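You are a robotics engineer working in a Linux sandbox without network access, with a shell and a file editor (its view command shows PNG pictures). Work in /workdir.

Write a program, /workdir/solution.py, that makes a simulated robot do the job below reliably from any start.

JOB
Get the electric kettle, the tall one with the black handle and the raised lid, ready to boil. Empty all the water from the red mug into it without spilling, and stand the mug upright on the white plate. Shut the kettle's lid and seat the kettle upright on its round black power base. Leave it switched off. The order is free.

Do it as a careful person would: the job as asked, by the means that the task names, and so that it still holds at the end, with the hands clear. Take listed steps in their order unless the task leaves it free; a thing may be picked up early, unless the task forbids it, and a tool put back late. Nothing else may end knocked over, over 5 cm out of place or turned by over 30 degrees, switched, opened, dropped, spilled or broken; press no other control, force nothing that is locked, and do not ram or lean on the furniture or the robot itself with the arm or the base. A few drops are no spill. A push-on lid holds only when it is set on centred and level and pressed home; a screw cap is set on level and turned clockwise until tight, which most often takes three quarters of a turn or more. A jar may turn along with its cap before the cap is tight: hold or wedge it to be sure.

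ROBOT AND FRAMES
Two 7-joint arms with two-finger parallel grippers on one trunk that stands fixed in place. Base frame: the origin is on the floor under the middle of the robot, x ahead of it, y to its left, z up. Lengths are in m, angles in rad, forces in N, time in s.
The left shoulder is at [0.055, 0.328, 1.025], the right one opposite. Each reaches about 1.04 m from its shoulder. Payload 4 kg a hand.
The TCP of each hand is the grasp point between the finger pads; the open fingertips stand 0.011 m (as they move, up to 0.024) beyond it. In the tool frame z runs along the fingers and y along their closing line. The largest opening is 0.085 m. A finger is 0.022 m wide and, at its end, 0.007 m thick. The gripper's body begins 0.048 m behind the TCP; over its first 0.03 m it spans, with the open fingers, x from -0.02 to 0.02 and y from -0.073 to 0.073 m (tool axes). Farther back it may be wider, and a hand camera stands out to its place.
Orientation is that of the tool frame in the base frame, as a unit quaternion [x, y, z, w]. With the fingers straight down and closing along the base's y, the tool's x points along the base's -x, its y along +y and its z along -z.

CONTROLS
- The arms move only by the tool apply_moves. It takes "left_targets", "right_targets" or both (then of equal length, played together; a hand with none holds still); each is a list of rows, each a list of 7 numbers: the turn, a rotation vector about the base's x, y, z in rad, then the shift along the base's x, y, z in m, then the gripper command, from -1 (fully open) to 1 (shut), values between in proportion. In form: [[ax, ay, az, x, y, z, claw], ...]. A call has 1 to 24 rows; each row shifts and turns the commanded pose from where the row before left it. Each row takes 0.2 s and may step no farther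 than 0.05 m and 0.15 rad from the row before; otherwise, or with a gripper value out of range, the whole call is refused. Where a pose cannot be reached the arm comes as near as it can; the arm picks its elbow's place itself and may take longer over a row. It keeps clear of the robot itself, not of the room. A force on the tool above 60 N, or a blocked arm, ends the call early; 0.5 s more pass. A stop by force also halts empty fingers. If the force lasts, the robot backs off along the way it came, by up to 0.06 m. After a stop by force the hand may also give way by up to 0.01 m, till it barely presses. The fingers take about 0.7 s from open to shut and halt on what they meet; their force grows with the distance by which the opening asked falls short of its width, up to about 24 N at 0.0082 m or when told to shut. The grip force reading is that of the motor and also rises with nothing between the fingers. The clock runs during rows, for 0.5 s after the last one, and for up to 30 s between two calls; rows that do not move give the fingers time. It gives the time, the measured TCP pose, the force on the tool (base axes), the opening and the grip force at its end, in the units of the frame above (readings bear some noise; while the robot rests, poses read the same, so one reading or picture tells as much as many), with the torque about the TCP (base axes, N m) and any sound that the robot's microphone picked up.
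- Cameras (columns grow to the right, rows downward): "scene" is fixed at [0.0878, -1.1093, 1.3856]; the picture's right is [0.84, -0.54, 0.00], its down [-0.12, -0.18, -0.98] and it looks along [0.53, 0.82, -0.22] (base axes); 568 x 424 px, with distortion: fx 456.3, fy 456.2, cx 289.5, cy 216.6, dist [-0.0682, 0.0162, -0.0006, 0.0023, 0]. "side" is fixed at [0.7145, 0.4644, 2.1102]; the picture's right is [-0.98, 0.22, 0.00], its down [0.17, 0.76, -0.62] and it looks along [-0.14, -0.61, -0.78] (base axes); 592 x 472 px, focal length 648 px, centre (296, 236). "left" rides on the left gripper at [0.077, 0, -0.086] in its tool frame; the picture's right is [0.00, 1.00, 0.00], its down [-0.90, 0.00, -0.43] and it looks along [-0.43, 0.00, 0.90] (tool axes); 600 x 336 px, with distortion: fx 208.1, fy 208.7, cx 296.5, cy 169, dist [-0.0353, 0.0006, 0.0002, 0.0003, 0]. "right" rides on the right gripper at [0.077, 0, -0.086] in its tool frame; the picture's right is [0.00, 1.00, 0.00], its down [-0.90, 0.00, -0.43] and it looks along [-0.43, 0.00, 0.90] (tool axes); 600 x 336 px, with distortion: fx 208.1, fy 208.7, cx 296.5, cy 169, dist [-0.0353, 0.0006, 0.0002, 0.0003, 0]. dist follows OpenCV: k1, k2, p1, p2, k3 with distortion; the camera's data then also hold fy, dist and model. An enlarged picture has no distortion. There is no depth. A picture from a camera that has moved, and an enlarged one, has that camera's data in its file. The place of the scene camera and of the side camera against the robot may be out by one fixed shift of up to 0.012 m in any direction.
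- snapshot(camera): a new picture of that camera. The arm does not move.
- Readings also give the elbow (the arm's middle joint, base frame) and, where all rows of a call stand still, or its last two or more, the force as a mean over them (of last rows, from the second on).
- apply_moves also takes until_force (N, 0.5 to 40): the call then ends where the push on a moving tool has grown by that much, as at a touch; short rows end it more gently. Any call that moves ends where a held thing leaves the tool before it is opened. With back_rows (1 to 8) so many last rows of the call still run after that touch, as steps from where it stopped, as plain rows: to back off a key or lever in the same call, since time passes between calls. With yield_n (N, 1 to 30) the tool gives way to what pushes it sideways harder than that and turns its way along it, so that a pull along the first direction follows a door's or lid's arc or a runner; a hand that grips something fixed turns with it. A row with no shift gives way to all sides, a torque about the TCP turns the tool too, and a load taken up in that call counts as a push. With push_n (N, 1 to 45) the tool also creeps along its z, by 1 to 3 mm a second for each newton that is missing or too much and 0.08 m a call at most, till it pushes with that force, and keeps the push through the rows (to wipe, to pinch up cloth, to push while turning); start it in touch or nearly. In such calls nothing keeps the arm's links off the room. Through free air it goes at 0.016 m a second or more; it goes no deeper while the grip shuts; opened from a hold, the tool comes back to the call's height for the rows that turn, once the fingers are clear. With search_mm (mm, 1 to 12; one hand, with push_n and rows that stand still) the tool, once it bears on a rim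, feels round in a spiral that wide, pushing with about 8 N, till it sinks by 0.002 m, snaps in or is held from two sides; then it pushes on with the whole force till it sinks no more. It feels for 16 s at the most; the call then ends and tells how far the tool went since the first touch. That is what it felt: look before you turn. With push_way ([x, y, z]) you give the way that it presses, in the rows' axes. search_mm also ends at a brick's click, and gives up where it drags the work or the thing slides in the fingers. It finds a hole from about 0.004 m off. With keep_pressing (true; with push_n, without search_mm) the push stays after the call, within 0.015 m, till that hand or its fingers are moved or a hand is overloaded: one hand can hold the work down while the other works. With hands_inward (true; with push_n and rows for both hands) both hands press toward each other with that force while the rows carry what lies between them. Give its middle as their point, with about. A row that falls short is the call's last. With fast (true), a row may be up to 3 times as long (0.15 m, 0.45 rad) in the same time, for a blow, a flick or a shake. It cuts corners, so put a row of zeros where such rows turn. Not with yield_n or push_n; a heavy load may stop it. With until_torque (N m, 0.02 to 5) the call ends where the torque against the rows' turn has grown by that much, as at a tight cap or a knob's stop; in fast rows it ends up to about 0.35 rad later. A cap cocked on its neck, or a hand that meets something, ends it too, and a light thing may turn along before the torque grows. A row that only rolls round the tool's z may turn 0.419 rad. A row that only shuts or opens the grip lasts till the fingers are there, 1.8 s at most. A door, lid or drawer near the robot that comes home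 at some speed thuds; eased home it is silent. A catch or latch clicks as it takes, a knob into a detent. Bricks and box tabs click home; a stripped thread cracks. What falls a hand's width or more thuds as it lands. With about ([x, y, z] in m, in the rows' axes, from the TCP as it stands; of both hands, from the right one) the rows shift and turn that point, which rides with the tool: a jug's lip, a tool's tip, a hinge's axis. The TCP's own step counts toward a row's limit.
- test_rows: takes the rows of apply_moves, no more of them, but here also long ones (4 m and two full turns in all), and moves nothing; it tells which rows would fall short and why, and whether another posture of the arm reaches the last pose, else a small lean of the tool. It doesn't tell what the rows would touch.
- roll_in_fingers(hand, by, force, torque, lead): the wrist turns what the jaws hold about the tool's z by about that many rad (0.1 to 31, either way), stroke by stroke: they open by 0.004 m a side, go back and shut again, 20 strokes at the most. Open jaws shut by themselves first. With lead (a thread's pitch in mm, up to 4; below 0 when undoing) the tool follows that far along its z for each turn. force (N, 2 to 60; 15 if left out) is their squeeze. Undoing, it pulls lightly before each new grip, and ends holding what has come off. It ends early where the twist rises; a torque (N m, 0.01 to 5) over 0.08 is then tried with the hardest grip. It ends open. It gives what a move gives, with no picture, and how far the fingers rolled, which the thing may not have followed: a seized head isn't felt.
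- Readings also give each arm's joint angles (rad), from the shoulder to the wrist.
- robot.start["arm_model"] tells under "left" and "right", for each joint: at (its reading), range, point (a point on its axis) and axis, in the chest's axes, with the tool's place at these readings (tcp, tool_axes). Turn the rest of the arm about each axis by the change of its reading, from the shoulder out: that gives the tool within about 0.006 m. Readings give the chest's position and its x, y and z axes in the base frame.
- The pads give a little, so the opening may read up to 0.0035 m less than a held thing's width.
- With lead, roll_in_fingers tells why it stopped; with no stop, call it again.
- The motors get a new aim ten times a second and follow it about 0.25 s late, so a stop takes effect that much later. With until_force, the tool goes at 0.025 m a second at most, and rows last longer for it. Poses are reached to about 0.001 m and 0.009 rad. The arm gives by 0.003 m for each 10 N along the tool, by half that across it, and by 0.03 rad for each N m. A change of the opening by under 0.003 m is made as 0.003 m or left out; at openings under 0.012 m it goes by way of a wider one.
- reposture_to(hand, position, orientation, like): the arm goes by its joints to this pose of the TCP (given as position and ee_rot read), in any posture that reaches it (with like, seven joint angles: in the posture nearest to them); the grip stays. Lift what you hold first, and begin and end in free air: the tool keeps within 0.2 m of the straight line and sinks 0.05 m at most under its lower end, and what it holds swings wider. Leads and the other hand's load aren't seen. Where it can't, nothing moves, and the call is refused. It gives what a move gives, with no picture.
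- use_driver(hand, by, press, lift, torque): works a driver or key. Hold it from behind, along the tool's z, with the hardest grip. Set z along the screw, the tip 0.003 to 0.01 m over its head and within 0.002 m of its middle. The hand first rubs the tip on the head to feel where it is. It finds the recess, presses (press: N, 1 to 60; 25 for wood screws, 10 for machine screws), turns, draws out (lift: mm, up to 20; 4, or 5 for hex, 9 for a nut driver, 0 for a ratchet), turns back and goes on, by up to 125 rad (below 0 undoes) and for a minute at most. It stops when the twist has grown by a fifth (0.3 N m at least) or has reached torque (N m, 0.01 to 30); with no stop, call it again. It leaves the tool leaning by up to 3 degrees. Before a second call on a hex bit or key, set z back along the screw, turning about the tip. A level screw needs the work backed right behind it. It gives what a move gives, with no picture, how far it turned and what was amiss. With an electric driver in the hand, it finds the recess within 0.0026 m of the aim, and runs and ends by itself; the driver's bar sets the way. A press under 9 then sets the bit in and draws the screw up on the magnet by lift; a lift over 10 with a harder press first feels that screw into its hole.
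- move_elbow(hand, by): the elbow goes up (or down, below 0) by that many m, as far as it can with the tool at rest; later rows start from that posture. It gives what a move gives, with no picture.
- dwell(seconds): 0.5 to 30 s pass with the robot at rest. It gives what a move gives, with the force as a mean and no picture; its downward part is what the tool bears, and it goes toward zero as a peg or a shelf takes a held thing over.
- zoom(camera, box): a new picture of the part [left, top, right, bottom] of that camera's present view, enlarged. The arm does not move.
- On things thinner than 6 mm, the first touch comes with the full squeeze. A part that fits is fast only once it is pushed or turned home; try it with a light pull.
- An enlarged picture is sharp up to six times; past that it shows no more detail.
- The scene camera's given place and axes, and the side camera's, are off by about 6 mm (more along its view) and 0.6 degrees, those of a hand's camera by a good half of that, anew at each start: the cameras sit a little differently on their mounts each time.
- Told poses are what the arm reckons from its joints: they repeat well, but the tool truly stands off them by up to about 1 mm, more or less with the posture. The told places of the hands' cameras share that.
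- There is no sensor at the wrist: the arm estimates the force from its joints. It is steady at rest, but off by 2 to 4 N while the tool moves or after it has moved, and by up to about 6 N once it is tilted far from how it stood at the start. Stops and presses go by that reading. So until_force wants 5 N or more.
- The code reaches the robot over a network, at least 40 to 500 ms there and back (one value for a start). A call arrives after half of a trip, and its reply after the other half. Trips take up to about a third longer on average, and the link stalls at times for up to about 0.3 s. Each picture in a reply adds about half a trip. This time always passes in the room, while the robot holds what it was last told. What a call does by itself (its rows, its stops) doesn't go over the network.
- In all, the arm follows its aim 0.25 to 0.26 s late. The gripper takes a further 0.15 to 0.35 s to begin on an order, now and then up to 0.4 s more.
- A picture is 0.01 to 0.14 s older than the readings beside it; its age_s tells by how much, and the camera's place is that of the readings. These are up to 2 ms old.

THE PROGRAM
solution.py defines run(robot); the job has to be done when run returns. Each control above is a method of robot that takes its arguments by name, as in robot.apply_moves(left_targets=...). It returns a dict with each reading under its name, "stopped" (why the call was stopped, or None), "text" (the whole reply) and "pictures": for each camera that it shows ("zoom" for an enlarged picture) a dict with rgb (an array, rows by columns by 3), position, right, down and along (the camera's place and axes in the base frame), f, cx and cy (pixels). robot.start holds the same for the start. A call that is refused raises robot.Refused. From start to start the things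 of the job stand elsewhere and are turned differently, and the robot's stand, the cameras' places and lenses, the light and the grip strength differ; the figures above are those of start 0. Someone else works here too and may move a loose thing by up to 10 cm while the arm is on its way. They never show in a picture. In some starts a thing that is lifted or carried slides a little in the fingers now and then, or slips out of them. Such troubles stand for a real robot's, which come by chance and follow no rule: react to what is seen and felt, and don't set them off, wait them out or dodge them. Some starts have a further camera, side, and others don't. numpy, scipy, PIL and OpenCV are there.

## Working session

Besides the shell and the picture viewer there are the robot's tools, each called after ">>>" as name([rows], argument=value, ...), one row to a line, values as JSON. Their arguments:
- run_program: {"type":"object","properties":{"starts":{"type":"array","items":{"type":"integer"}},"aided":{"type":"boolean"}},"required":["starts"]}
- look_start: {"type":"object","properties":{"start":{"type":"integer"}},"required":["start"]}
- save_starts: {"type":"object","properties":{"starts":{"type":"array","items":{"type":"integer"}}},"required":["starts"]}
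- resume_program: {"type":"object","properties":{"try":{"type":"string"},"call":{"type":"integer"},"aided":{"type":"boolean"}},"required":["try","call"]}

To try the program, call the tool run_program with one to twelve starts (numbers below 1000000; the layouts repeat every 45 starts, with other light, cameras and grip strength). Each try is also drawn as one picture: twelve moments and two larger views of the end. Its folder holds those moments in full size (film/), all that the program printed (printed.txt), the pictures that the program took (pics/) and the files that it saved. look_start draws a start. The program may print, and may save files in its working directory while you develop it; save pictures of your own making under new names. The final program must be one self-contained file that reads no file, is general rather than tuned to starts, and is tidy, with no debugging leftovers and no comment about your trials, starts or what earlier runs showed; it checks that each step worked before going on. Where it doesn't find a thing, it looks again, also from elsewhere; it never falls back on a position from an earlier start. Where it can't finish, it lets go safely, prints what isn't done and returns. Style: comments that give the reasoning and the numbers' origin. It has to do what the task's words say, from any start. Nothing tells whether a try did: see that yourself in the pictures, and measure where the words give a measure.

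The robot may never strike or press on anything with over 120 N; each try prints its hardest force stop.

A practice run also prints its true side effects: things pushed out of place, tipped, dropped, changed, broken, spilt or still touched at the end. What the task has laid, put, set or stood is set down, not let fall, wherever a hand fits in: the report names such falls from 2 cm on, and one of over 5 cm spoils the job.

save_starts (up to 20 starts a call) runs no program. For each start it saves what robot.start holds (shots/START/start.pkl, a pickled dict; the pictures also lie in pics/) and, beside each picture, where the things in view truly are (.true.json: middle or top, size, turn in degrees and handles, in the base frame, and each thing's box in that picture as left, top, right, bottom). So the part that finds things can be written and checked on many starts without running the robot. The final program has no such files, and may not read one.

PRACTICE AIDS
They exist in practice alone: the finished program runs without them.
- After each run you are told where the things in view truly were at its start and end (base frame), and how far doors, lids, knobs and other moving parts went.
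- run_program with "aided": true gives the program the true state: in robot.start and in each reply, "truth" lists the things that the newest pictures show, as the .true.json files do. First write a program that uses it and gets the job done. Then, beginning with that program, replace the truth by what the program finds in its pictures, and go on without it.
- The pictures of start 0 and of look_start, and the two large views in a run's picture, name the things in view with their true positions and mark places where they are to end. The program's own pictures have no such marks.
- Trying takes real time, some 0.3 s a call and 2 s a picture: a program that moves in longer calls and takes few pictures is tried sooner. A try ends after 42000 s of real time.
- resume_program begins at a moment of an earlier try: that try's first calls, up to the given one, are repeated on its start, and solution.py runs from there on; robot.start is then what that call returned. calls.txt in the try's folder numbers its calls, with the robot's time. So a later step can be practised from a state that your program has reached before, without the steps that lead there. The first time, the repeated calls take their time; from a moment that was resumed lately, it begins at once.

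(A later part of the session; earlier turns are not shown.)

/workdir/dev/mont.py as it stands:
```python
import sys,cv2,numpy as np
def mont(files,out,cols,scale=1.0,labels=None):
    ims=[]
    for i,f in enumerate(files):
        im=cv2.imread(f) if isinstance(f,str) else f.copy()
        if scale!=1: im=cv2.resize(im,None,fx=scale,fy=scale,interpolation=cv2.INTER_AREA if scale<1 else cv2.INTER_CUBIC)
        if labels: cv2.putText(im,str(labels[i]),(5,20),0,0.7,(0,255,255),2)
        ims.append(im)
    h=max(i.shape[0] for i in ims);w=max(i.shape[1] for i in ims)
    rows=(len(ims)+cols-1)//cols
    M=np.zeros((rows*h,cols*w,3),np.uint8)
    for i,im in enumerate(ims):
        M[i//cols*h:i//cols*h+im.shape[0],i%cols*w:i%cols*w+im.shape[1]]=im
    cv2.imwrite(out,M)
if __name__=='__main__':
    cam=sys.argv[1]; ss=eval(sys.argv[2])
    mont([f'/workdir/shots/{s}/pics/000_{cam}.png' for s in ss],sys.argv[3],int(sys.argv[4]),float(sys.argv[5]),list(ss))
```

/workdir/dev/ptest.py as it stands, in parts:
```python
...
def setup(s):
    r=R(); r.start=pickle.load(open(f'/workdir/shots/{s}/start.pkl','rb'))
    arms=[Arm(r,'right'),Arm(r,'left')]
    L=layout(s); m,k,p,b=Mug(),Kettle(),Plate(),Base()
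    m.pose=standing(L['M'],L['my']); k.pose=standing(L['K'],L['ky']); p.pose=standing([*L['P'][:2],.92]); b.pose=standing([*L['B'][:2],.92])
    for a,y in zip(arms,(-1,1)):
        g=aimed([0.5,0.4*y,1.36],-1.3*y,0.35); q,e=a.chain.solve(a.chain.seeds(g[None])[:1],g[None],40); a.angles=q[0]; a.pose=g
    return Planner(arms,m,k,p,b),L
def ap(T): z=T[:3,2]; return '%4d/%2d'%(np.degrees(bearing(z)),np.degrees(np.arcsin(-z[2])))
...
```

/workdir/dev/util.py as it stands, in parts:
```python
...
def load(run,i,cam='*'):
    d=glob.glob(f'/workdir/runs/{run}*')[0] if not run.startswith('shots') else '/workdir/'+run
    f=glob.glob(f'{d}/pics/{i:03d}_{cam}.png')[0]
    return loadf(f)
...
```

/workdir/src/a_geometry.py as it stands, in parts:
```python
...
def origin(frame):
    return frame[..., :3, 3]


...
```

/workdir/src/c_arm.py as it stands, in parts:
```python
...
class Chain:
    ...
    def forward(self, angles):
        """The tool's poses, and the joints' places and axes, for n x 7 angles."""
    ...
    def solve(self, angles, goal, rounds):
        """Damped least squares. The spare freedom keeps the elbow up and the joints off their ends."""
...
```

>>> run_program(starts=[1,2,3,4], aided=true)

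```text
start 1: the program ran to its end; ended at 112 s after 71 calls; force stops 0; side effects: mug tipped; spilled 111 ml or g; something was spilt; picture: runs/018_start1/film.png
truly, at the start (base frame, m): mug middle [0.465, -0.202, 0.967], turned -165.0 degrees; electric kettle middle [0.538, -0.034, 1.031], turned -167.0 degrees; side plate middle [0.511, -0.388, 0.93], turned -175.0 degrees; kettle lid middle [0.519, -0.039, 1.195], turned to 81.9 degrees (shut 0.0, open 82.0); kettle base middle [0.713, -0.412, 0.939], turned -131.0 degrees; hob screw middle [0.536, 0.3, 0.923], turned -87.0 degrees; hob screw middle [0.54, 0.39, 0.928], turned -90.0 degrees; hob screw middle [0.562, 0.332, 0.923], turned 47.0 degrees; insulating tape middle [0.55, 0.17, 0.929], turned -90.0 degrees; blanking cap middle [0.57, 0.52, 0.944], turned -90.0 degrees; gas union middle [0.57, 0.52, 0.935], turned -90.0 degrees; kettle cord middle [0.666, -0.298, 0.946]; hob screw middle [0.654, 0.37, 0.932], turned -90.0 degrees; kettle switch middle [0.472, -0.049, 0.942], turned to -0.0 degrees (shut 0.0, open 14.0); screw dish middle [0.67, 0.37, 0.933], turned -90.0 degrees; hob screw middle [0.68, 0.356, 0.932], turned -90.0 degrees
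truly, at the end (base frame, m): mug middle [0.498, -0.265, 0.971], turned -159.0 degrees; electric kettle middle [0.538, -0.034, 1.031], turned -167.0 degrees; side plate middle [0.51, -0.389, 0.93], turned -176.0 degrees; kettle lid middle [0.519, -0.039, 1.195], turned to 81.9 degrees (shut 0.0, open 82.0); kettle base middle [0.713, -0.412, 0.939], turned -131.0 degrees; kettle switch middle [0.472, -0.049, 0.942], turned to -0.0 degrees (shut 0.0, open 14.0); hob screw middle [0.54, 0.39, 0.928], turned -90.0 degrees; hob screw middle [0.562, 0.332, 0.923], turned 47.0 degrees; hob screw middle [0.536, 0.3, 0.923], turned -87.0 degrees; blanking cap middle [0.57, 0.52, 0.944], turned -90.0 degrees
truly, parts that move: kettle lid turns from 0 (shut) to 82 (open) degrees: 81.9 at the start, 81.9 to 81.9 on the way, 81.9 at the end; kettle switch turns from 0 (shut) to 14 (open) degrees: -0 at the start, -0 to -0 on the way, -0 at the end; tool drawer slides from 0 (shut) to 420 (open) mm: 0 at the start, 0 to 0 on the way, 0 at the end; microwave door turns from 0 (shut) to 95 (open) degrees: 0 at the start, 0 to 0 on the way, 0 at the end

start 2: the program ran to its end; ended at 300 s after 171 calls; force stops 0; side effects: spilled 9 ml or g; something was spilt; picture: runs/018_start2/film.png
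truly, at the start (base frame, m): mug middle [0.543, -0.176, 0.967], turned -28.0 degrees; electric kettle middle [0.538, 0.02, 1.031], turned 153.0 degrees; side plate middle [0.563, -0.471, 0.93], turned -21.0 degrees; kettle lid middle [0.521, 0.028, 1.195], turned to 81.9 degrees (shut 0.0, open 82.0); kettle base middle [0.68, -0.615, 0.931], turned 130.0 degrees; hob screw middle [0.586, 0.3, 0.923], turned -87.0 degrees; hob screw middle [0.59, 0.39, 0.928], turned -90.0 degrees; hob screw middle [0.612, 0.332, 0.923], turned 47.0 degrees; insulating tape middle [0.6, 0.17, 0.929], turned -90.0 degrees; kettle switch middle [0.479, 0.051, 0.942], turned to -0.0 degrees (shut 0.0, open 14.0); blanking cap middle [0.62, 0.52, 0.944], turned -90.0 degrees; gas union middle [0.62, 0.52, 0.935], turned -90.0 degrees; tool drawer middle [0.515, 0.369, 0.774], slid to 0.0 (shut 0.0, open 0.42); hob screw middle [0.704, 0.37, 0.932], turned -90.0 degrees; screw dish middle [0.72, 0.37, 0.933], turned -90.0 degrees; cooker knob middle [0.725, 0.2, 0.931], turned 178.0 degrees
truly, at the end (base frame, m): mug middle [0.57, -0.489, 0.974], turned -70.0 degrees; electric kettle middle [0.686, -0.586, 1.049], turned 61.0 degrees; side plate middle [0.563, -0.471, 0.93], turned -21.0 degrees; kettle lid middle [0.678, -0.61, 1.158], turned to -0.0 degrees (shut 0.0, open 82.0); kettle base middle [0.68, -0.615, 0.931], turned 130.0 degrees; microwave door middle [0.625, -0.863, 1.11], turned to 0.0 degrees (shut 0.0, open 95.0)
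truly, parts that move: kettle lid turns from 0 (shut) to 82 (open) degrees: 81.9 at the start, -0 to 81.9 on the way, -0 at the end; kettle switch turns from 0 (shut) to 14 (open) degrees: -0 at the start, -0 to -0 on the way, 0 at the end; tool drawer slides from 0 (shut) to 420 (open) mm: 0 at the start, 0 to 0 on the way, 0 at the end; microwave door turns from 0 (shut) to 95 (open) degrees: 0 at the start, 0 to 0 on the way, 0 at the end; extension switch turns from -10 (shut) to 10 (open) degrees: 10 at the start, 10 to 10 on the way, 10 at the end

start 3: the program ran to its end; ended at 140 s after 89 calls; force stops 0; side effects: spilled 6 ml or g; mug is still touched; something was spilt; picture: runs/018_start3/film.png
truly, at the start (base frame, m): mug middle [0.489, -0.213, 0.967], turned -20.0 degrees; electric kettle middle [0.609, 0.007, 1.031], turned 162.0 degrees; side plate middle [0.496, -0.469, 0.93], turned 98.0 degrees; kettle lid middle [0.591, 0.012, 1.195], turned to 81.9 degrees (shut 0.0, open 82.0); kettle base middle [0.759, -0.49, 0.931], turned -14.0 degrees; hob screw middle [0.536, 0.3, 0.923], turned -87.0 degrees; hob screw middle [0.54, 0.39, 0.928], turned -90.0 degrees; hob screw middle [0.562, 0.332, 0.923], turned 47.0 degrees; insulating tape middle [0.55, 0.17, 0.929], turned -90.0 degrees; hob screw middle [0.654, 0.37, 0.932], turned -90.0 degrees; screw dish middle [0.67, 0.37, 0.933], turned -90.0 degrees; tool drawer middle [0.465, 0.369, 0.774], slid to 0.0 (shut 0.0, open 0.42); kettle cord middle [0.682, -0.311, 0.927]; cooker knob middle [0.675, 0.2, 0.931], turned 178.0 degrees; cooker knob middle [0.7, 0.28, 0.931], turned -115.0 degrees; kettle switch middle [0.546, 0.027, 0.942], turned to -0.0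 degrees (shut 0.0, open 14.0)
truly, at the end (base frame, m): mug middle [0.51, -0.457, 1.094], turned 36.0 degrees; electric kettle middle [0.609, 0.007, 1.031], turned 162.0 degrees; side plate middle [0.496, -0.469, 0.93], turned 98.0 degrees; kettle lid middle [0.591, 0.012, 1.195], turned to 81.9 degrees (shut 0.0, open 82.0); kettle base middle [0.759, -0.49, 0.931], turned -14.0 degrees; kettle cord middle [0.682, -0.311, 0.927]; microwave door middle [0.575, -0.863, 1.11], turned to 0.0 degrees (shut 0.0, open 95.0); hob screw middle [0.562, 0.332, 0.923], turned 47.0 degrees; hob screw middle [0.536, 0.3, 0.923], turned -87.0 degrees; blanking cap middle [0.57, 0.52, 0.944], turned -90.0 degrees
truly, parts that move: kettle lid turns from 0 (shut) to 82 (open) degrees: 81.9 at the start, 81.9 to 81.9 on the way, 81.9 at the end; tool drawer slides from 0 (shut) to 420 (open) mm: 0 at the start, 0 to 0 on the way, 0 at the end; kettle switch turns from 0 (shut) to 14 (open) degrees: -0 at the start, -0 to -0 on the way, 0 at the end; microwave door turns from 0 (shut) to 95 (open) degrees: 0 at the start, 0 to 0 on the way, 0 at the end

start 4: the program ran to its end; ended at 272 s after 195 calls; force stops 0; side effects: spilled 4 ml or g; something was spilt; picture: runs/018_start4/film.png
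truly, at the start (base frame, m): mug middle [0.572, -0.25, 0.967], turned -84.0 degrees; electric kettle middle [0.579, -0.048, 1.031], turned 23.0 degrees; side plate middle [0.569, -0.555, 0.93], turned 84.0 degrees; kettle lid middle [0.596, -0.04, 1.195], turned to 81.9 degrees (shut 0.0, open 82.0); kettle base middle [0.793, -0.346, 0.932], turned 169.0 degrees; hob screw middle [0.586, 0.25, 0.923], turned -87.0 degrees; hob screw middle [0.612, 0.282, 0.923], turned 47.0 degrees; blanking cap middle [0.62, 0.47, 0.944], turned -90.0 degrees; gas union middle [0.62, 0.47, 0.935], turned -90.0 degrees; insulating tape middle [0.6, 0.12, 0.929], turned -90.0 degrees; tool drawer middle [0.515, 0.319, 0.774], slid to 0.0 (shut 0.0, open 0.42); hob screw middle [0.704, 0.32, 0.932], turned -90.0 degrees; cross-head screwdriver middle [0.55, 0.68, 0.934], turned 86.0 degrees; screw dish middle [0.72, 0.32, 0.933], turned -90.0 degrees; hob screw middle [0.724, 0.335, 0.927], turned 48.0 degrees; hob screw middle [0.73, 0.306, 0.932], turned -90.0 degrees
truly, at the end (base frame, m): mug middle [0.556, -0.567, 0.974], turned -135.0 degrees; electric kettle middle [0.797, -0.318, 1.047], turned 77.0 degrees; side plate middle [0.569, -0.555, 0.93], turned 84.0 degrees; kettle lid middle [0.791, -0.345, 1.156], turned to -0.0 degrees (shut 0.0, open 82.0); kettle base middle [0.793, -0.346, 0.931], turned 169.0 degrees; blanking cap middle [0.62, 0.47, 0.944], turned -90.0 degrees
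truly, parts that move: kettle lid turns from 0 (shut) to 82 (open) degrees: 81.9 at the start, -0 to 81.9 on the way, -0 at the end; tool drawer slides from 0 (shut) to 420 (open) mm: 0 at the start, 0 to 0 on the way, 0 at the end; kettle switch turns from 0 (shut) to 14 (open) degrees: -0 at the start, -0 to -0 on the way, 0 at the end; microwave door turns from 0 (shut) to 95 (open) degrees: 0 at the start, 0 to 0 on the way, 0 at the end; extension switch turns from -10 (shut) to 10 (open) degrees: 10 at the start, 10 to 10 on the way, 10 at the end
```

```bash
cd /workdir; for f in runs/018*/out.txt; do echo == $f; grep -v "^carry 0.07.. None" $f | cut -c1-190; done
```

```text
== runs/018_start1/out.txt
-- survey
-- empty_mug
   [62] > stopped in row 8 (right hand): the held thing left the tool; the commanded pose is now the measured one
carry 0.068 stopped in row 8 (right hand): the held thing left the tool; the commanded pose is now the measured one t100.9 M([0.498, -0.265, 0.971], -159.0, 70) K([0.538, -0.034, 1.031], -16
RETRY stopped in row 8 (right hand): the held thing left the tool; the commanded pose is now the measured one t100.9 M([0.498, -0.265, 0.971], -159.0, 70) K([0.538, -0.034, 1.031], -167.0, 0
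held 0.0 t103.7 M([0.498, -0.265, 0.971], -159.0, 70) K([0.538, -0.034, 1.031], -167.0, 0) lid 81.9
MUG SLID [ 0.0281 -0.0618 -0.1117] 70 0.7977231329206207
-- empty_mug
Traceback (most recent call last):
  File "solution.py", line 1145, in run
    try: job.work()
         ~~~~~~~~^^
  File "solution.py", line 1052, in work
    step()
    ~~~~^^
  File "solution.py", line 921, in empty_mug
    self.eyes.look(self.mug, self.kettle)
    ~~~~~~~~~~~~~~^^^^^^^^^^^^^^^^^^^^^^^
  File "solution.py", line 1139, in look
    s.sync(things)
    ~~~~~~^^^^^^^^
  File "solution.py", line 1118, in sync
    if t.name == 'mug' and not arm and (s.robot.T['mug']['tilt'] > 30 or new[2, 3] < 0.85): raise Failed('mug down')
                                                                                            ^^^^^^^^^^^^^^^^^^^^^^^^
<run_path>.Failed: mug down
== runs/018_start2/out.txt
-- survey
-- empty_mug
MUG SLID [ 0.0004 -0.0002 -0.0077] 0 0.15127101196508802
-- place_mug
-- shut_lid
touch [ 0.0002077  -0.00070851  0.00032153] [0.3 0.5 2.4] t206.6 M([0.57, -0.489, 0.974], -70.0, 0) K([0.538, 0.02, 1.031], 152.0, 0) lid 2.9
press [ 7.07697557e-04 -4.08509665e-04  2.15329568e-05] [0.2 0.3 5.2] t207.7 M([0.57, -0.489, 0.974], -70.0, 0) K([0.538, 0.02, 1.031], 152.0, 0) lid 2.6
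press [ 0.0007077  -0.00060851 -0.00037847] [0.5 0.2 8.7] t208.8 M([0.57, -0.489, 0.974], -70.0, 0) K([0.538, 0.02, 1.031], 152.0, 0) lid 2.4
press [ 0.0007077  -0.00070851 -0.00077847] [ 0.7  0.4 11.8] t210.0 M([0.57, -0.489, 0.974], -70.0, 0) K([0.538, 0.02, 1.031], 152.0, 0) lid 2.1
press [ 0.0007077  -0.00090851 -0.00107847] [ 1.9  0.  14.2] t211.2 M([0.57, -0.489, 0.974], -70.0, 0) K([0.538, 0.02, 1.031], 152.0, 0) lid 2.0
   [119] > heard: click
press [ 0.0015077  -0.00120851 -0.00367847] [ 2.6 -1.  15.4] t212.3 M([0.57, -0.489, 0.974], -70.0, 0) K([0.538, 0.02, 1.031], 152.0, 0) lid -0.0
-- seat_kettle
carry 0.0312 None t242.9 M([0.57, -0.489, 0.974], -70.0, 0) K([0.524, 0.026, 1.044], 151.0, 9) lid -0.0
carry 0.0359 None t246.3 M([0.57, -0.489, 0.974], -70.0, 0) K([0.496, 0.03, 1.044], 149.0, 10) lid -0.0
carry 0.0395 None t251.7 M([0.57, -0.489, 0.974], -70.0, 0) K([0.47, 0.028, 1.042], 147.0, 8) lid -0.0
carry 0.0416 None t269.5 M([0.57, -0.489, 0.974], -70.0, 0) K([0.686, -0.585, 1.067], 70.0, 8) lid -0.0
carry 0.0416 None t274.0 M([0.57, -0.489, 0.974], -70.0, 0) K([0.678, -0.583, 1.068], 64.0, 4) lid -0.0
carry 0.0416 None t278.3 M([0.57, -0.489, 0.974], -70.0, 0) K([0.687, -0.588, 1.061], 61.0, 2) lid -0.0
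down [  1.7   0.2 -10.1] t282.5 M([0.57, -0.489, 0.974], -70.0, 0) K([0.686, -0.587, 1.049], 61.0, 3) lid -0.0 [ 0.68   -0.615   0.9195]
seated [-0.0132  0.0043  0.0201] t290.1 M([0.57, -0.489, 0.974], -70.0, 0) K([0.686, -0.586, 1.049], 61.0, 3) lid -0.0
== runs/018_start3/out.txt
-- survey
-- empty_mug
-- place_mug
   [86] > the right upper arm leant on something, up to 53 N
   [86] > hardest press of base, trunk or arm so far: 49 N
   [86] > stops so far: 1
   [86] > stopped in row 11 (right hand): the arm was blocked (upper arm on something outside); the commanded pose is now the measured one
carry 0.0785 stopped in row 11 (right hand): the arm was blocked (upper arm on something outside); the commanded pose is now the measured one t136.7 M([0.51, -0.457, 1.094], 36.0, 2) K([0.60
RETRY stopped in row 11 (right hand): the arm was blocked (upper arm on something outside); the commanded pose is now the measured one t136.7 M([0.51, -0.457, 1.094], 36.0, 2) K([0.609, 0.00
   [87] > hardest press of base, trunk or arm so far: 49 N
   [87] > stops so far: 1
held 0.0785 t139.4 M([0.51, -0.457, 1.094], 36.0, 2) K([0.609, 0.007, 1.031], 162.0, 0) lid 81.9
== runs/018_start4/out.txt
-- survey
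-- empty_mug
-- place_mug
-- shut_lid
touch [0.00020749 0.00025553 0.00213051] [3.4 0.4 1.8] t158.1 M([0.556, -0.567, 0.974], -135.0, 0) K([0.579, -0.048, 1.031], 23.0, 0) lid 2.8
press [7.49299934e-06 1.55525853e-04 1.63050611e-03] [3.5 0.  5.9] t158.8 M([0.556, -0.567, 0.974], -135.0, 0) K([0.579, -0.048, 1.031], 23.0, 0) lid 2.5
press [-1.92507001e-04 -4.44741466e-05  8.30506114e-04] [ 3.  -0.6 10.4] t159.6 M([0.556, -0.567, 0.974], -135.0, 0) K([0.579, -0.048, 1.031], 23.0, 0) lid 2.2
press [-0.00029251 -0.00014447  0.00043051] [ 2.2 -1.1 13.6] t160.3 M([0.556, -0.567, 0.974], -135.0, 0) K([0.579, -0.048, 1.031], 23.0, 0) lid 1.9
   [121] > heard: click
press [-0.00129251 -0.00054447 -0.00206949] [ 0.5 -3.  15.5] t161.1 M([0.556, -0.567, 0.974], -135.0, 0) K([0.579, -0.048, 1.031], 23.0, 0) lid -0.0
-- seat_kettle
carry 0.0255 None t203.7 M([0.556, -0.567, 0.974], -135.0, 0) K([0.571, -0.024, 1.031], 74.0, 0) lid -0.0
RETRY the kettle had to be turned first t215.9 M([0.556, -0.567, 0.974], -135.0, 0) K([0.571, -0.024, 1.031], 74.0, 0) lid -0.0
-- seat_kettle
carry 0.03 None t238.1 M([0.556, -0.567, 0.974], -135.0, 0) K([0.57, -0.009, 1.048], 70.0, 7) lid -0.0
carry 0.0315 None t240.6 M([0.556, -0.567, 0.974], -135.0, 0) K([0.566, 0.007, 1.053], 67.0, 4) lid -0.0
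carry 0.0327 None t242.3 M([0.556, -0.567, 0.974], -135.0, 0) K([0.559, 0.019, 1.053], 64.0, 2) lid -0.0
carry 0.0339 None t252.1 M([0.556, -0.567, 0.974], -135.0, 0) K([0.795, -0.315, 1.07], 79.0, 3) lid -0.0
carry 0.0339 None t253.6 M([0.556, -0.567, 0.974], -135.0, 0) K([0.797, -0.319, 1.072], 78.0, 1) lid -0.0
carry 0.0339 None t255.9 M([0.556, -0.567, 0.974], -135.0, 0) K([0.797, -0.32, 1.062], 77.0, 0) lid -0.0
down [ -0.4   3.2 -11.8] t259.0 M([0.556, -0.567, 0.974], -135.0, 0) K([0.797, -0.319, 1.047], 78.0, 1) lid -0.0 [ 0.793  -0.346   0.9205]
seated [-0.0032  0.0006  0.0163] t265.4 M([0.556, -0.567, 0.974], -135.0, 0) K([0.797, -0.318, 1.047], 77.0, 1) lid -0.0
```

```bash
cd /workdir
ls -l --time-style=full-iso runs/018_start*/out.txt runs/018_start*/film.png runs/018_start*/solution.py| awk '{print $7,$9}'; ls -l --time-style=full-iso runs/018_start4/pics/*.png | awk '{print substr($7,1,10),substr($9,22)}' | tr '\n' ';' | cut -c1-3500; nproc; uptime
```

```text
00:00:00.000000000 runs/018_start1/film.png
10:19:52.786626963 runs/018_start1/out.txt
10:03:57.898882437 runs/018_start1/solution.py
00:00:00.000000000 runs/018_start2/film.png
11:08:01.913738220 runs/018_start2/out.txt
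10:03:53.551450828 runs/018_start2/solution.py
00:00:00.000000000 runs/018_start3/film.png
10:26:30.874355932 runs/018_start3/out.txt
10:03:51.287278103 runs/018_start3/solution.py
00:00:00.000000000 runs/018_start4/film.png
10:28:13.538575188 runs/018_start4/out.txt
10:03:55.879141452 runs/018_start4/solution.py
00:00:00.0 000_left.png;00:00:00.0 000_right.png;00:00:00.0 000_scene.png;00:00:00.0 000_side.png;00:00:00.0 007_right.png;00:00:00.0 008_zoom.png;00:00:00.0 009_zoom.png;00:00:00.0 010_zoom.png;00:00:00.0 011_zoom.png;00:00:00.0 013_right.png;00:00:00.0 014_zoom.png;00:00:00.0 015_zoom.png;00:00:00.0 016_zoom.png;00:00:00.0 018_zoom.png;00:00:00.0 021_right.png;00:00:00.0 022_zoom.png;00:00:00.0 023_zoom.png;00:00:00.0 024_zoom.png;00:00:00.0 025_zoom.png;00:00:00.0 028_left.png;00:00:00.0 029_zoom.png;00:00:00.0 030_zoom.png;00:00:00.0 031_zoom.png;00:00:00.0 032_zoom.png;00:00:00.0 035_left.png;00:00:00.0 036_zoom.png;00:00:00.0 037_zoom.png;00:00:00.0 038_zoom.png;00:00:00.0 039_zoom.png;00:00:00.0 041_left.png;00:00:00.0 042_zoom.png;00:00:00.0 043_zoom.png;00:00:00.0 044_zoom.png;00:00:00.0 045_zoom.png;00:00:00.0 046_zoom.png;00:00:00.0 047_zoom.png;00:00:00.0 048_zoom.png;00:00:00.0 049_zoom.png;00:00:00.0 055_zoom.png;00:00:00.0 056_zoom.png;00:00:00.0 059_zoom.png;00:00:00.0 060_zoom.png;00:00:00.0 062_right.png;00:00:00.0 063_zoom.png;00:00:00.0 067_right.png;00:00:00.0 068_zoom.png;00:00:00.0 069_right.png;00:00:00.0 070_zoom.png;00:00:00.0 075_right.png;00:00:00.0 076_zoom.png;00:00:00.0 077_zoom.png;00:00:00.0 078_zoom.png;00:00:00.0 082_zoom.png;00:00:00.0 083_zoom.png;00:00:00.0 088_zoom.png;00:00:00.0 089_zoom.png;00:00:00.0 093_right.png;00:00:00.0 094_zoom.png;00:00:00.0 095_zoom.png;00:00:00.0 100_zoom.png;00:00:00.0 101_zoom.png;00:00:00.0 103_zoom.png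;00:00:00.0 104_zoom.png;00:00:00.0 109_zoom.png;00:00:00.0 110_zoom.png;00:00:00.0 111_zoom.png;00:00:00.0 112_zoom.png;00:00:00.0 113_zoom.png;00:00:00.0 114_zoom.png;00:00:00.0 121_zoom.png;00:00:00.0 122_left.png;00:00:00.0 126_zoom.png;00:00:00.0 127_zoom.png;00:00:00.0 134_zoom.png;00:00:00.0 135_zoom.png;00:00:00.0 143_zoom.png;00:00:00.0 144_zoom.png;00:00:00.0 145_zoom.png;00:00:00.0 146_zoom.png;00:00:00.0 153_zoom.png;00:00:00.0 154_left.png;00:00:00.0 157_zoom.png;00:00:00.0 158_left.png;00:00:00.0 160_zoom.png;00:00:00.0 161_left.png;00:00:00.0 168_zoom.png;00:00:00.0 169_zoom.png;00:00:00.0 170_zoom.png;00:00:00.0 171_zoom.png;00:00:00.0 172_zoom.png;00:00:00.0 173_zoom.png;00:00:00.0 179_right.png;00:00:00.0 180_zoom.png;00:00:00.0 182_right.png;00:00:00.0 183_zoom.png;00:00:00.0 185_right.png;00:00:00.0 186_zoom.png;00:00:00.0 190_right.png;00:00:00.0 191_zoom.png;00:00:00.0 193_right.png;00:00:00.0 194_zoom.png;00:00:00.0 196_right.png;00:00:00.0 197_zoom.png;00:00:00.0 198_zoom.png;00:00:00.0 199_zoom.png;00:00:00.0 204_right.png;00:00:00.0 205_zoom.png;00:00:00.0 206_zoom.png;00:00:00.0 207_zoom.png;00:00:00.0 209_right.png;00:00:00.0 210_zoom.png;00:00:00.0 211_zoom.png;00:00:00.0 212_zoom.png;00:00:00.0 214_right.png;00:00:00.0 215_zoom.png;00:00:00.0 220_zoom.png;00:00:00.0 221_zoom.png;
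2
 11:10:13 up  3:30,  0 users,  load average: 0.03, 0.04, 0.00
```

View /workdir/runs/018_start3/film.png

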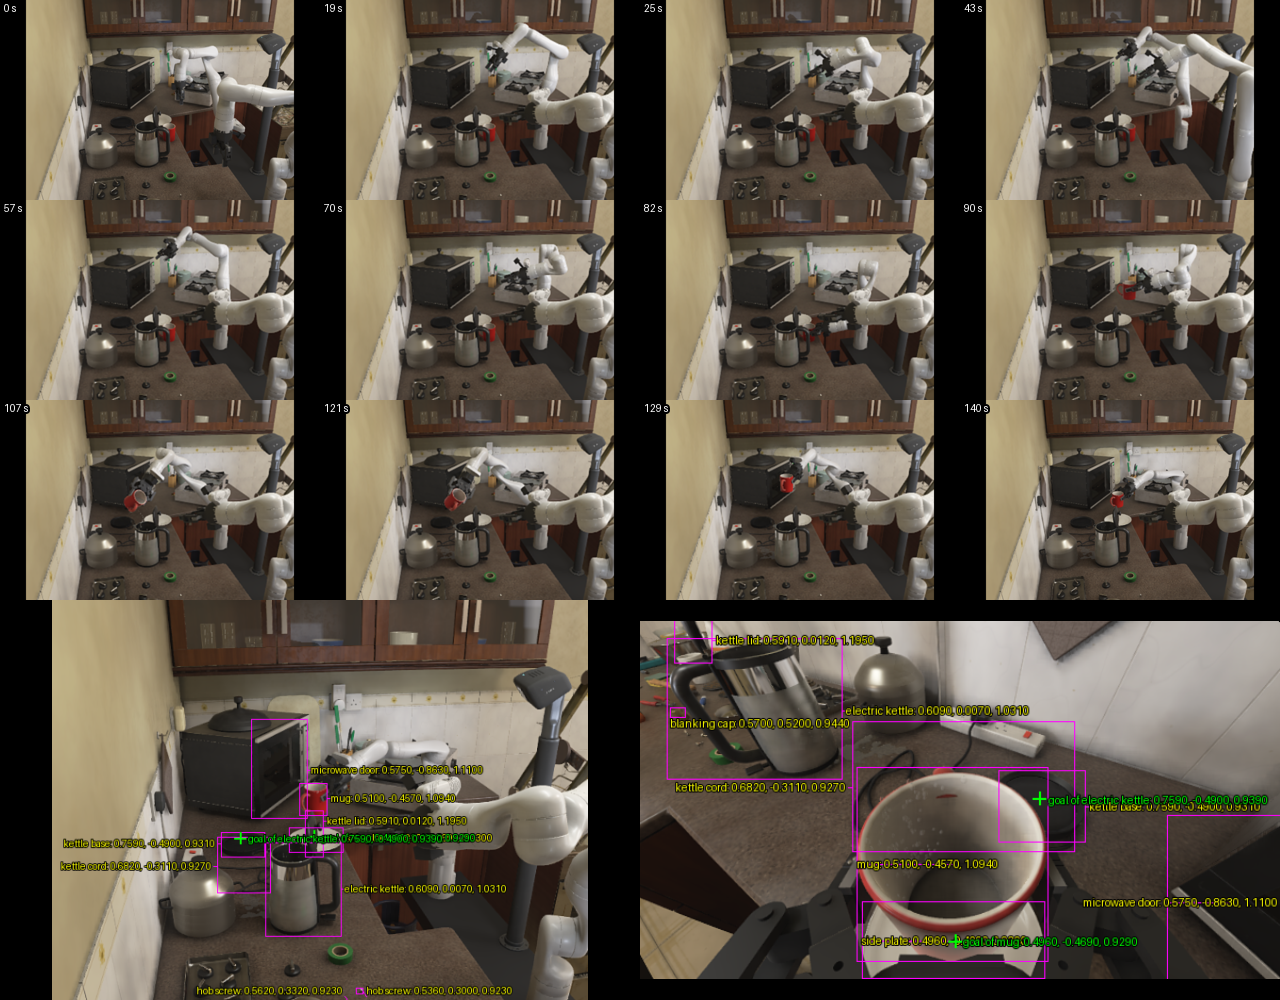

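```bash
cd /workdir && python3 - <<'E'
import sys; sys.path.insert(0,'/workdir/dev')
from ptest import *
for s in (2,3,4):
    P,L=setup(s); r,l=P.arms
    log=pickle.load(open(f'runs/018_start{s}/log.pkl','rb')); last=None
    print('start',s)
    for e in log:
        T,q,g,ld=e['arms']['right']
        if last is not None and np.abs(q-last).max()<0.05: continue
        last=q; el=r.chain.forward(q[None])[1][0,3]; q2=r.chain.solve(q[None],T,30)[0]; el2=r.chain.forward(q2)[1][0,3]
        print(e['n'],e['what'][:8].ljust(8),origin(T).round(2),ap(T),q.round(1),'elbow',el.round(2),'mine',el2.round(2),ld)
E
```

```text
start 2
5 survey   [ 0.45 -0.33  1.35]    0/50 [ 0.2 -0.2  0.1  1.3  0.1  1.4 -0. ] elbow [-0.02 -0.35  1.44] mine [-0.02 -0.35  1.44] None
11 survey   [ 0.5  -0.1   1.38]  -29/29 [ 1.3  0.3  0.4  0.9  0.9  1.7 -1.2] elbow [ 0.1  -0.21  1.43] mine [ 0.09 -0.2   1.42] None
17 survey   [ 0.45 -0.58  1.36]   30/30 [-1.5  0.3 -0.6  1.  -0.9  1.7  1.3] elbow [ 0.06 -0.46  1.43] mine [ 0.04 -0.47  1.42] None
48 mug      [ 0.45 -0.12  1.02]  -29/19 [ 1.3  0.5  0.2  2.1  1.2  1.3 -2.5] elbow [ 0.11 -0.12  1.39] mine [ 0.08 -0.11  1.38] None
51 mug      [ 0.48 -0.14  1.  ]  -30/19 [ 1.3  0.6  0.2  2.1  1.3  1.2 -2.6] elbow [ 0.13 -0.12  1.38] mine [ 0.11 -0.11  1.38] None
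54 mug      [ 0.53 -0.17  0.99]  -30/19 [ 1.2  0.6  0.3  2.1  1.4  1.1 -2.6] elbow [ 0.16 -0.11  1.37] mine [ 0.15 -0.11  1.37] None
58 mug      [ 0.53 -0.17  1.  ]  -29/20 [ 1.2  0.6  0.3  2.1  1.4  1.1 -2.6] elbow [ 0.15 -0.12  1.38] mine [ 0.15 -0.12  1.38] mug
64 mug      [ 0.56 -0.05  1.33]   30/19 [ 1.6 -0.2  0.9  1.7  0.6  0.4 -0.5] elbow [ 0.07 -0.4   1.44] mine [ 0.06 -0.39  1.44] mug
70 mug      [ 0.56 -0.06  1.31]   -1/37 [1.7 0.2 1.1 1.3 0.4 1.  0.3] elbow [ 0.06 -0.23  1.43] mine [ 0.07 -0.24  1.44] mug
75 mug      [ 0.56 -0.02  1.31]  -33/20 [1.5 0.7 1.1 0.9 0.6 1.4 0.9] elbow [ 0.09 -0.07  1.35] mine [ 0.11 -0.09  1.37] mug
79 mug      [ 0.56 -0.11  1.33]   30/19 [ 1.6 -0.3  0.9  1.8  0.7  0.4 -0.5] elbow [ 0.07 -0.47  1.42] mine [ 0.05 -0.45  1.43] mug
86 mug      [ 0.56 -0.47  1.02]  -69/20 [ 0.7  0.6  0.5  1.9  1.2  1.  -2.4] elbow [ 0.26 -0.18  1.37] mine [ 0.26 -0.19  1.37] mug
93 mug      [ 0.53 -0.38  1.33]  -70/20 [ 0.9  0.3  0.5  1.3  1.1  1.6 -1.6] elbow [ 0.15 -0.24  1.43] mine [ 0.14 -0.22  1.42] None
102 kettle   [0.45 0.06 1.23]    0/39 [ 1.2  0.2  0.1  1.4  0.8  1.3 -1.3] elbow [ 0.1  -0.24  1.43] mine [ 0.09 -0.24  1.43] None
106 kettle   [0.53 0.01 1.33]    0/39 [ 1.   0.3  0.1  1.   0.7  1.3 -0.9] elbow [ 0.13 -0.23  1.43] mine [ 0.12 -0.23  1.43] None
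112 kettle   [ 0.57 -0.    1.23]   -1/54 [ 0.8  0.4  0.   1.   0.4  1.4 -0.8] elbow [ 0.18 -0.22  1.41] mine [ 0.17 -0.22  1.41] None
121 kettle   [ 0.49 -0.08  1.32]    0/55 [ 0.8  0.2 -0.   0.9  0.4  1.6 -0.7] elbow [ 0.12 -0.28  1.44] mine [ 0.11 -0.28  1.44] None
131 kettle   [ 0.42 -0.01  1.14]   57/40 [ 1.2 -0.1  0.7  2.  -0.6  0.5  0.9] elbow [ 0.05 -0.38  1.44] mine [ 0.05 -0.38  1.44] None
134 kettle   [0.44 0.03 1.1 ]   57/39 [ 1.3  0.   0.8  2.  -1.   0.5  1.3] elbow [ 0.07 -0.31  1.44] mine [ 0.07 -0.31  1.44] None
137 kettle   [0.46 0.06 1.07]   58/40 [ 1.3  0.2  0.8  2.  -1.3  0.5  1.5] elbow [ 0.09 -0.24  1.44] mine [ 0.1  -0.25  1.44] None
141 kettle   [0.46 0.06 1.1 ]   58/40 [ 1.3  0.2  0.8  1.9 -1.1  0.5  1.3] elbow [ 0.08 -0.26  1.44] mine [ 0.09 -0.27  1.44] kettle
144 kettle   [0.43 0.07 1.1 ]   51/37 [ 1.5  0.1  0.8  2.  -1.   0.2  1.2] elbow [ 0.07 -0.29  1.44] mine [ 0.07 -0.3   1.44] kettle
147 kettle   [0.41 0.07 1.1 ]   45/31 [ 0.6  0.1 -0.3  2.2 -0.9 -0.1  1.2] elbow [ 0.08 -0.32  1.45] mine [ 0.08 -0.32  1.45] kettle
154 kettle   [ 0.72 -0.51  1.12]  -33/24 [ 0.1  0.4  0.2  1.8 -1.4 -0.4  1.6] elbow [ 0.22 -0.32  1.42] mine [ 0.22 -0.33  1.42] kettle
159 kettle   [ 0.72 -0.51  1.12]  -34/16 [ 0.1  0.4  0.2  1.9 -1.  -0.6  1.2] elbow [ 0.23 -0.32  1.41] mine [ 0.23 -0.32  1.41] kettle
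164 kettle   [ 0.73 -0.52  1.11]  -34/11 [ 0.1  0.5  0.1  1.9 -0.8 -0.7  1. ] elbow [ 0.25 -0.32  1.4 ] mine [ 0.25 -0.33  1.4 ] kettle
169 kettle   [ 0.64 -0.46  1.33]  -34/11 [ 0.3  0.1  0.1  1.7 -1.7 -0.7  2. ] elbow [ 0.09 -0.33  1.44] mine [ 0.09 -0.33  1.44] None
start 3
5 survey   [ 0.45 -0.33  1.35]    0/50 [ 0.2 -0.2  0.1  1.3  0.1  1.4 -0. ] elbow [-0.02 -0.35  1.44] mine [-0.02 -0.35  1.44] None
11 survey   [ 0.5  -0.1   1.38]  -30/29 [ 1.3  0.3  0.4  0.9  0.9  1.7 -1.2] elbow [ 0.1  -0.21  1.43] mine [ 0.09 -0.2   1.42] None
17 survey   [ 0.45 -0.58  1.36]   30/30 [-1.5  0.3 -0.6  1.  -0.9  1.7  1.3] elbow [ 0.06 -0.46  1.43] mine [ 0.04 -0.47  1.42] None
48 mug      [ 0.4  -0.16  1.02]  -30/20 [ 1.3  0.4  0.1  2.2  1.2  1.3 -2.7] elbow [ 0.11 -0.15  1.4 ] mine [ 0.06 -0.14  1.4 ] None
51 mug      [ 0.43 -0.18  1.  ]  -30/19 [ 1.3  0.5  0.1  2.3  1.3  1.3 -2.7] elbow [ 0.12 -0.14  1.4 ] mine [ 0.08 -0.13  1.39] None
54 mug      [ 0.47 -0.21  0.99]  -30/20 [ 1.2  0.5  0.2  2.3  1.4  1.2 -2.8] elbow [ 0.15 -0.14  1.39] mine [ 0.13 -0.13  1.39] None
58 mug      [ 0.47 -0.21  1.  ]  -30/20 [ 1.2  0.5  0.2  2.3  1.4  1.2 -2.7] elbow [ 0.14 -0.15  1.4 ] mine [ 0.13 -0.14  1.4 ] mug
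65 mug      [ 0.67 -0.05  1.29]   75/20 [ 2.7 -1.1  1.2  1.   0.6  1.1  0.6] elbow [ 0.39 -0.49  1.23] mine [ 0.33 -0.46  1.32] mug
71 mug      [ 0.68 -0.05  1.28]   43/36 [ 2.7 -0.8  1.4  1.1  1.   1.1  0.9] elbow [ 0.33 -0.45  1.33] mine [ 0.26 -0.42  1.38] mug
76 mug      [ 0.66 -0.02  1.28]   11/20 [ 2.9 -0.5  1.7  1.5  1.6  1.   0.8] elbow [ 0.25 -0.37  1.4 ] mine [ 0.24 -0.37  1.4 ] mug
80 mug      [ 0.71 -0.09  1.29]   74/20 [ 2.7 -1.1  1.2  0.7  0.6  1.3  0.8] elbow [ 0.4  -0.47  1.22] mine [ 0.36 -0.46  1.29] mug
88 mug      [ 0.49 -0.47  1.11]   29/21 [ 1.3 -1.3  1.1  2.1  0.8  0.6  0.3] elbow [-0.05 -0.71  1.16] mine [-0.07 -0.65  1.27] mug
start 4
5 survey   [ 0.45 -0.33  1.35]    0/49 [ 0.2 -0.2  0.1  1.3  0.1  1.4 -0. ] elbow [-0.02 -0.35  1.44] mine [-0.03 -0.35  1.44] None
11 survey   [ 0.5  -0.1   1.38]  -30/30 [ 1.3  0.3  0.4  0.9  0.9  1.7 -1.2] elbow [ 0.1  -0.21  1.43] mine [ 0.09 -0.2   1.42] None
17 survey   [ 0.45 -0.58  1.36]   29/29 [-1.5  0.3 -0.6  1.  -0.9  1.7  1.3] elbow [ 0.06 -0.46  1.43] mine [ 0.04 -0.47  1.42] None
48 mug      [ 0.53 -0.3   1.04]   60/35 [-0.7  0.4 -0.2  1.9 -1.   1.1  2.1] elbow [ 0.18 -0.43  1.42] mine [ 0.17 -0.43  1.42] None
51 mug      [ 0.55 -0.27  1.02]   59/35 [-0.6  0.4 -0.3  1.9 -1.1  1.   2.1] elbow [ 0.2  -0.43  1.41] mine [ 0.2  -0.43  1.41] None
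54 mug      [ 0.57 -0.24  0.99]   59/35 [-0.5  0.5 -0.3  1.9 -1.2  0.9  2.2] elbow [ 0.22 -0.44  1.4 ] mine [ 0.23 -0.43  1.4 ] None
65 mug      [ 0.56 -0.12  1.34]   44/35 [-0.2  0.1 -0.3  1.3 -0.6  1.   0.8] elbow [ 0.08 -0.34  1.45] mine [ 0.08 -0.34  1.45] mug
71 mug      [ 0.56 -0.12  1.31]   -5/43 [ 0.4  0.2 -0.4  1.1  0.7  1.3  0.4] elbow [ 0.13 -0.31  1.44] mine [ 0.12 -0.31  1.44] mug
76 mug      [ 0.56 -0.08  1.31]  -32/11 [ 0.8  0.4 -0.3  1.3  1.5  1.7  0.5] elbow [ 0.18 -0.21  1.41] mine [ 0.14 -0.19  1.41] mug
80 mug      [ 0.58 -0.18  1.34]   43/35 [-0.3  0.1 -0.2  1.3 -0.7  1.1  0.9] elbow [ 0.09 -0.34  1.44] mine [ 0.09 -0.34  1.44] mug
86 mug      [ 0.56 -0.56  1.03]   10/35 [-0.8  0.3 -0.   2.  -1.4  0.8  2.1] elbow [ 0.15 -0.44  1.42] mine [ 0.15 -0.44  1.42] mug
93 mug      [ 0.48 -0.57  1.33]   10/35 [-0.9  0.1  0.1  1.3 -0.9  1.4  1.2] elbow [ 0.07 -0.36  1.44] mine [ 0.07 -0.36  1.44] None
104 kettle   [ 0.45 -0.58  1.36]   30/30 [-1.5  0.3 -0.6  1.  -0.9  1.7  1.3] elbow [ 0.06 -0.46  1.43] mine [ 0.04 -0.47  1.42] None
115 kettle   [ 0.54 -0.08  1.23]   90/44 [ 2.6 -0.6  1.8  1.1 -0.   1.4  1. ] elbow [ 0.27 -0.45  1.37] mine [ 0.26 -0.44  1.38] None
123 kettle   [ 0.47 -0.08  1.32]   90/45 [ 2.5 -0.5  1.7  1.  -0.1  1.6  0.9] elbow [ 0.22 -0.44  1.4 ] mine [ 0.21 -0.43  1.4 ] None
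132 kettle   [ 0.45 -0.58  1.36]   30/30 [-1.5  0.3 -0.6  1.  -0.9  1.7  1.3] elbow [ 0.06 -0.46  1.43] mine [ 0.05 -0.47  1.42] None
155 kettle   [0.52 0.09 1.14]  -20/39 [ 1.3  0.6  0.3  1.1  0.7  1.4 -1.5] elbow [ 0.14 -0.1   1.37] mine [ 0.14 -0.1   1.37] None
158 kettle   [0.56 0.07 1.1 ]  -19/40 [ 1.2  0.6  0.3  1.2  0.7  1.2 -1.5] elbow [ 0.16 -0.1   1.36] mine [ 0.17 -0.11  1.36] None
161 kettle   [0.6  0.06 1.07]  -20/39 [ 1.1  0.7  0.3  1.2  0.7  1.1 -1.5] elbow [ 0.18 -0.09  1.35] mine [ 0.19 -0.1   1.35] None
165 kettle   [0.6  0.06 1.1 ]  -19/40 [ 1.1  0.7  0.3  1.1  0.7  1.2 -1.5] elbow [ 0.18 -0.1   1.36] mine [ 0.19 -0.1   1.36] kettle
168 kettle   [0.6  0.08 1.1 ]  -25/37 [ 1.1  0.8  0.3  0.9  0.7  1.3 -1.4] elbow [ 0.19 -0.07  1.33] mine [ 0.19 -0.07  1.33] kettle
171 kettle   [0.6  0.09 1.1 ]  -27/34 [ 1.2  0.8  0.3  0.9  0.8  1.4 -1.4] elbow [ 0.19 -0.05  1.31] mine [ 0.19 -0.05  1.31] kettle
178 kettle   [ 0.81 -0.24  1.12]  -12/32 [ 0.4  0.6  0.2  1.3  0.8  0.5 -0.8] elbow [ 0.27 -0.25  1.38] mine [ 0.27 -0.25  1.38] kettle
183 kettle   [ 0.81 -0.24  1.12]  -14/31 [ 0.5  0.6  0.3  1.4  0.8  0.4 -0.9] elbow [ 0.27 -0.23  1.38] mine [ 0.27 -0.24  1.38] kettle
188 kettle   [ 0.81 -0.24  1.11]  -13/29 [ 0.5  0.6  0.4  1.4  0.9  0.4 -1. ] elbow [ 0.27 -0.22  1.38] mine [ 0.27 -0.23  1.38] kettle
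193 kettle   [ 0.73 -0.22  1.33]  -13/29 [ 0.6  0.3  0.2  1.1  0.6  0.9 -0.5] elbow [ 0.18 -0.26  1.42] mine [ 0.18 -0.27  1.42] None
```

```bash
cd /workdir && python3 - <<'E'
import sys,glob,pickle; sys.path.insert(0,'/workdir/dev')
from mont import mont
fs=[]
for s in (2,3,4):
    log=pickle.load(open(f'runs/018_start{s}/log.pkl','rb'))
    al=[f for f in sorted(glob.glob(f'runs/018_start{s}/pics/*.png')) if '/000_' not in f]
    print(len(al),len(log))
    ids=[i for i,e in enumerate(log) if e['T']['mug']['tilt']>20]
    fs+=[al[ids[0]-1]]+[al[i] for i in ids][:3]
mont(fs,'v/a.png',4,0.62)
E
```

```text
100 100
56 56
113 113
```

View /workdir/v/a.png

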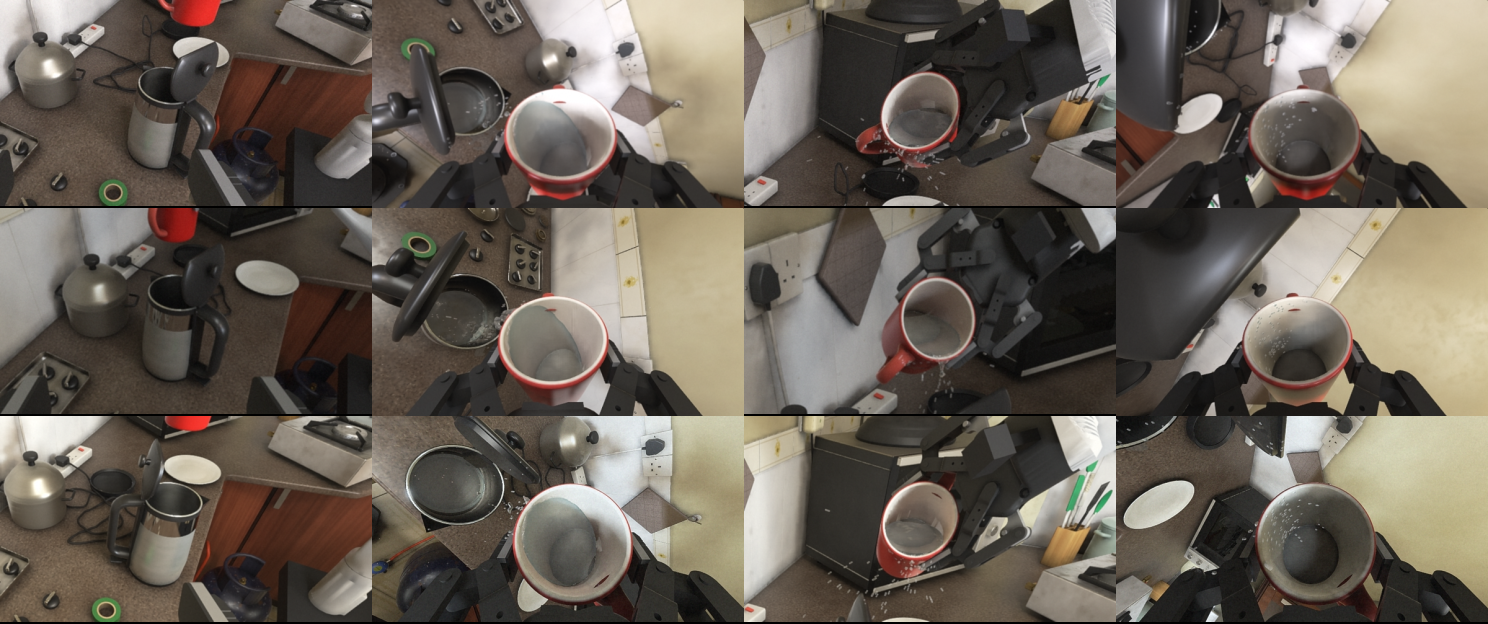

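```bash
cd /workdir && python3 - <<'E'
import sys,glob,pickle,cv2; sys.path.insert(0,'/workdir/dev')
from mont import mont
fs=[]
for s in (2,3,4):
    log=pickle.load(open(f'runs/018_start{s}/log.pkl','rb'))
    al=[f for f in sorted(glob.glob(f'runs/018_start{s}/pics/*.png')) if '/000_' not in f]
    ids=[i for i,e in enumerate(log) if e['T']['mug']['tilt']>20]
    fs+=[cv2.imread(al[ids[1]])[100:332,150:450]]
for s in (35,28,10):
    al=[f for f in sorted(glob.glob(f'runs/014_start{s}/pics/*.png')) if '/000_' not in f]
    fs+=[cv2.imread(al[5])[0:260,150:450]]
mont(fs,'v/a.png',3,1.7)
E
```

```text
(no output)
```

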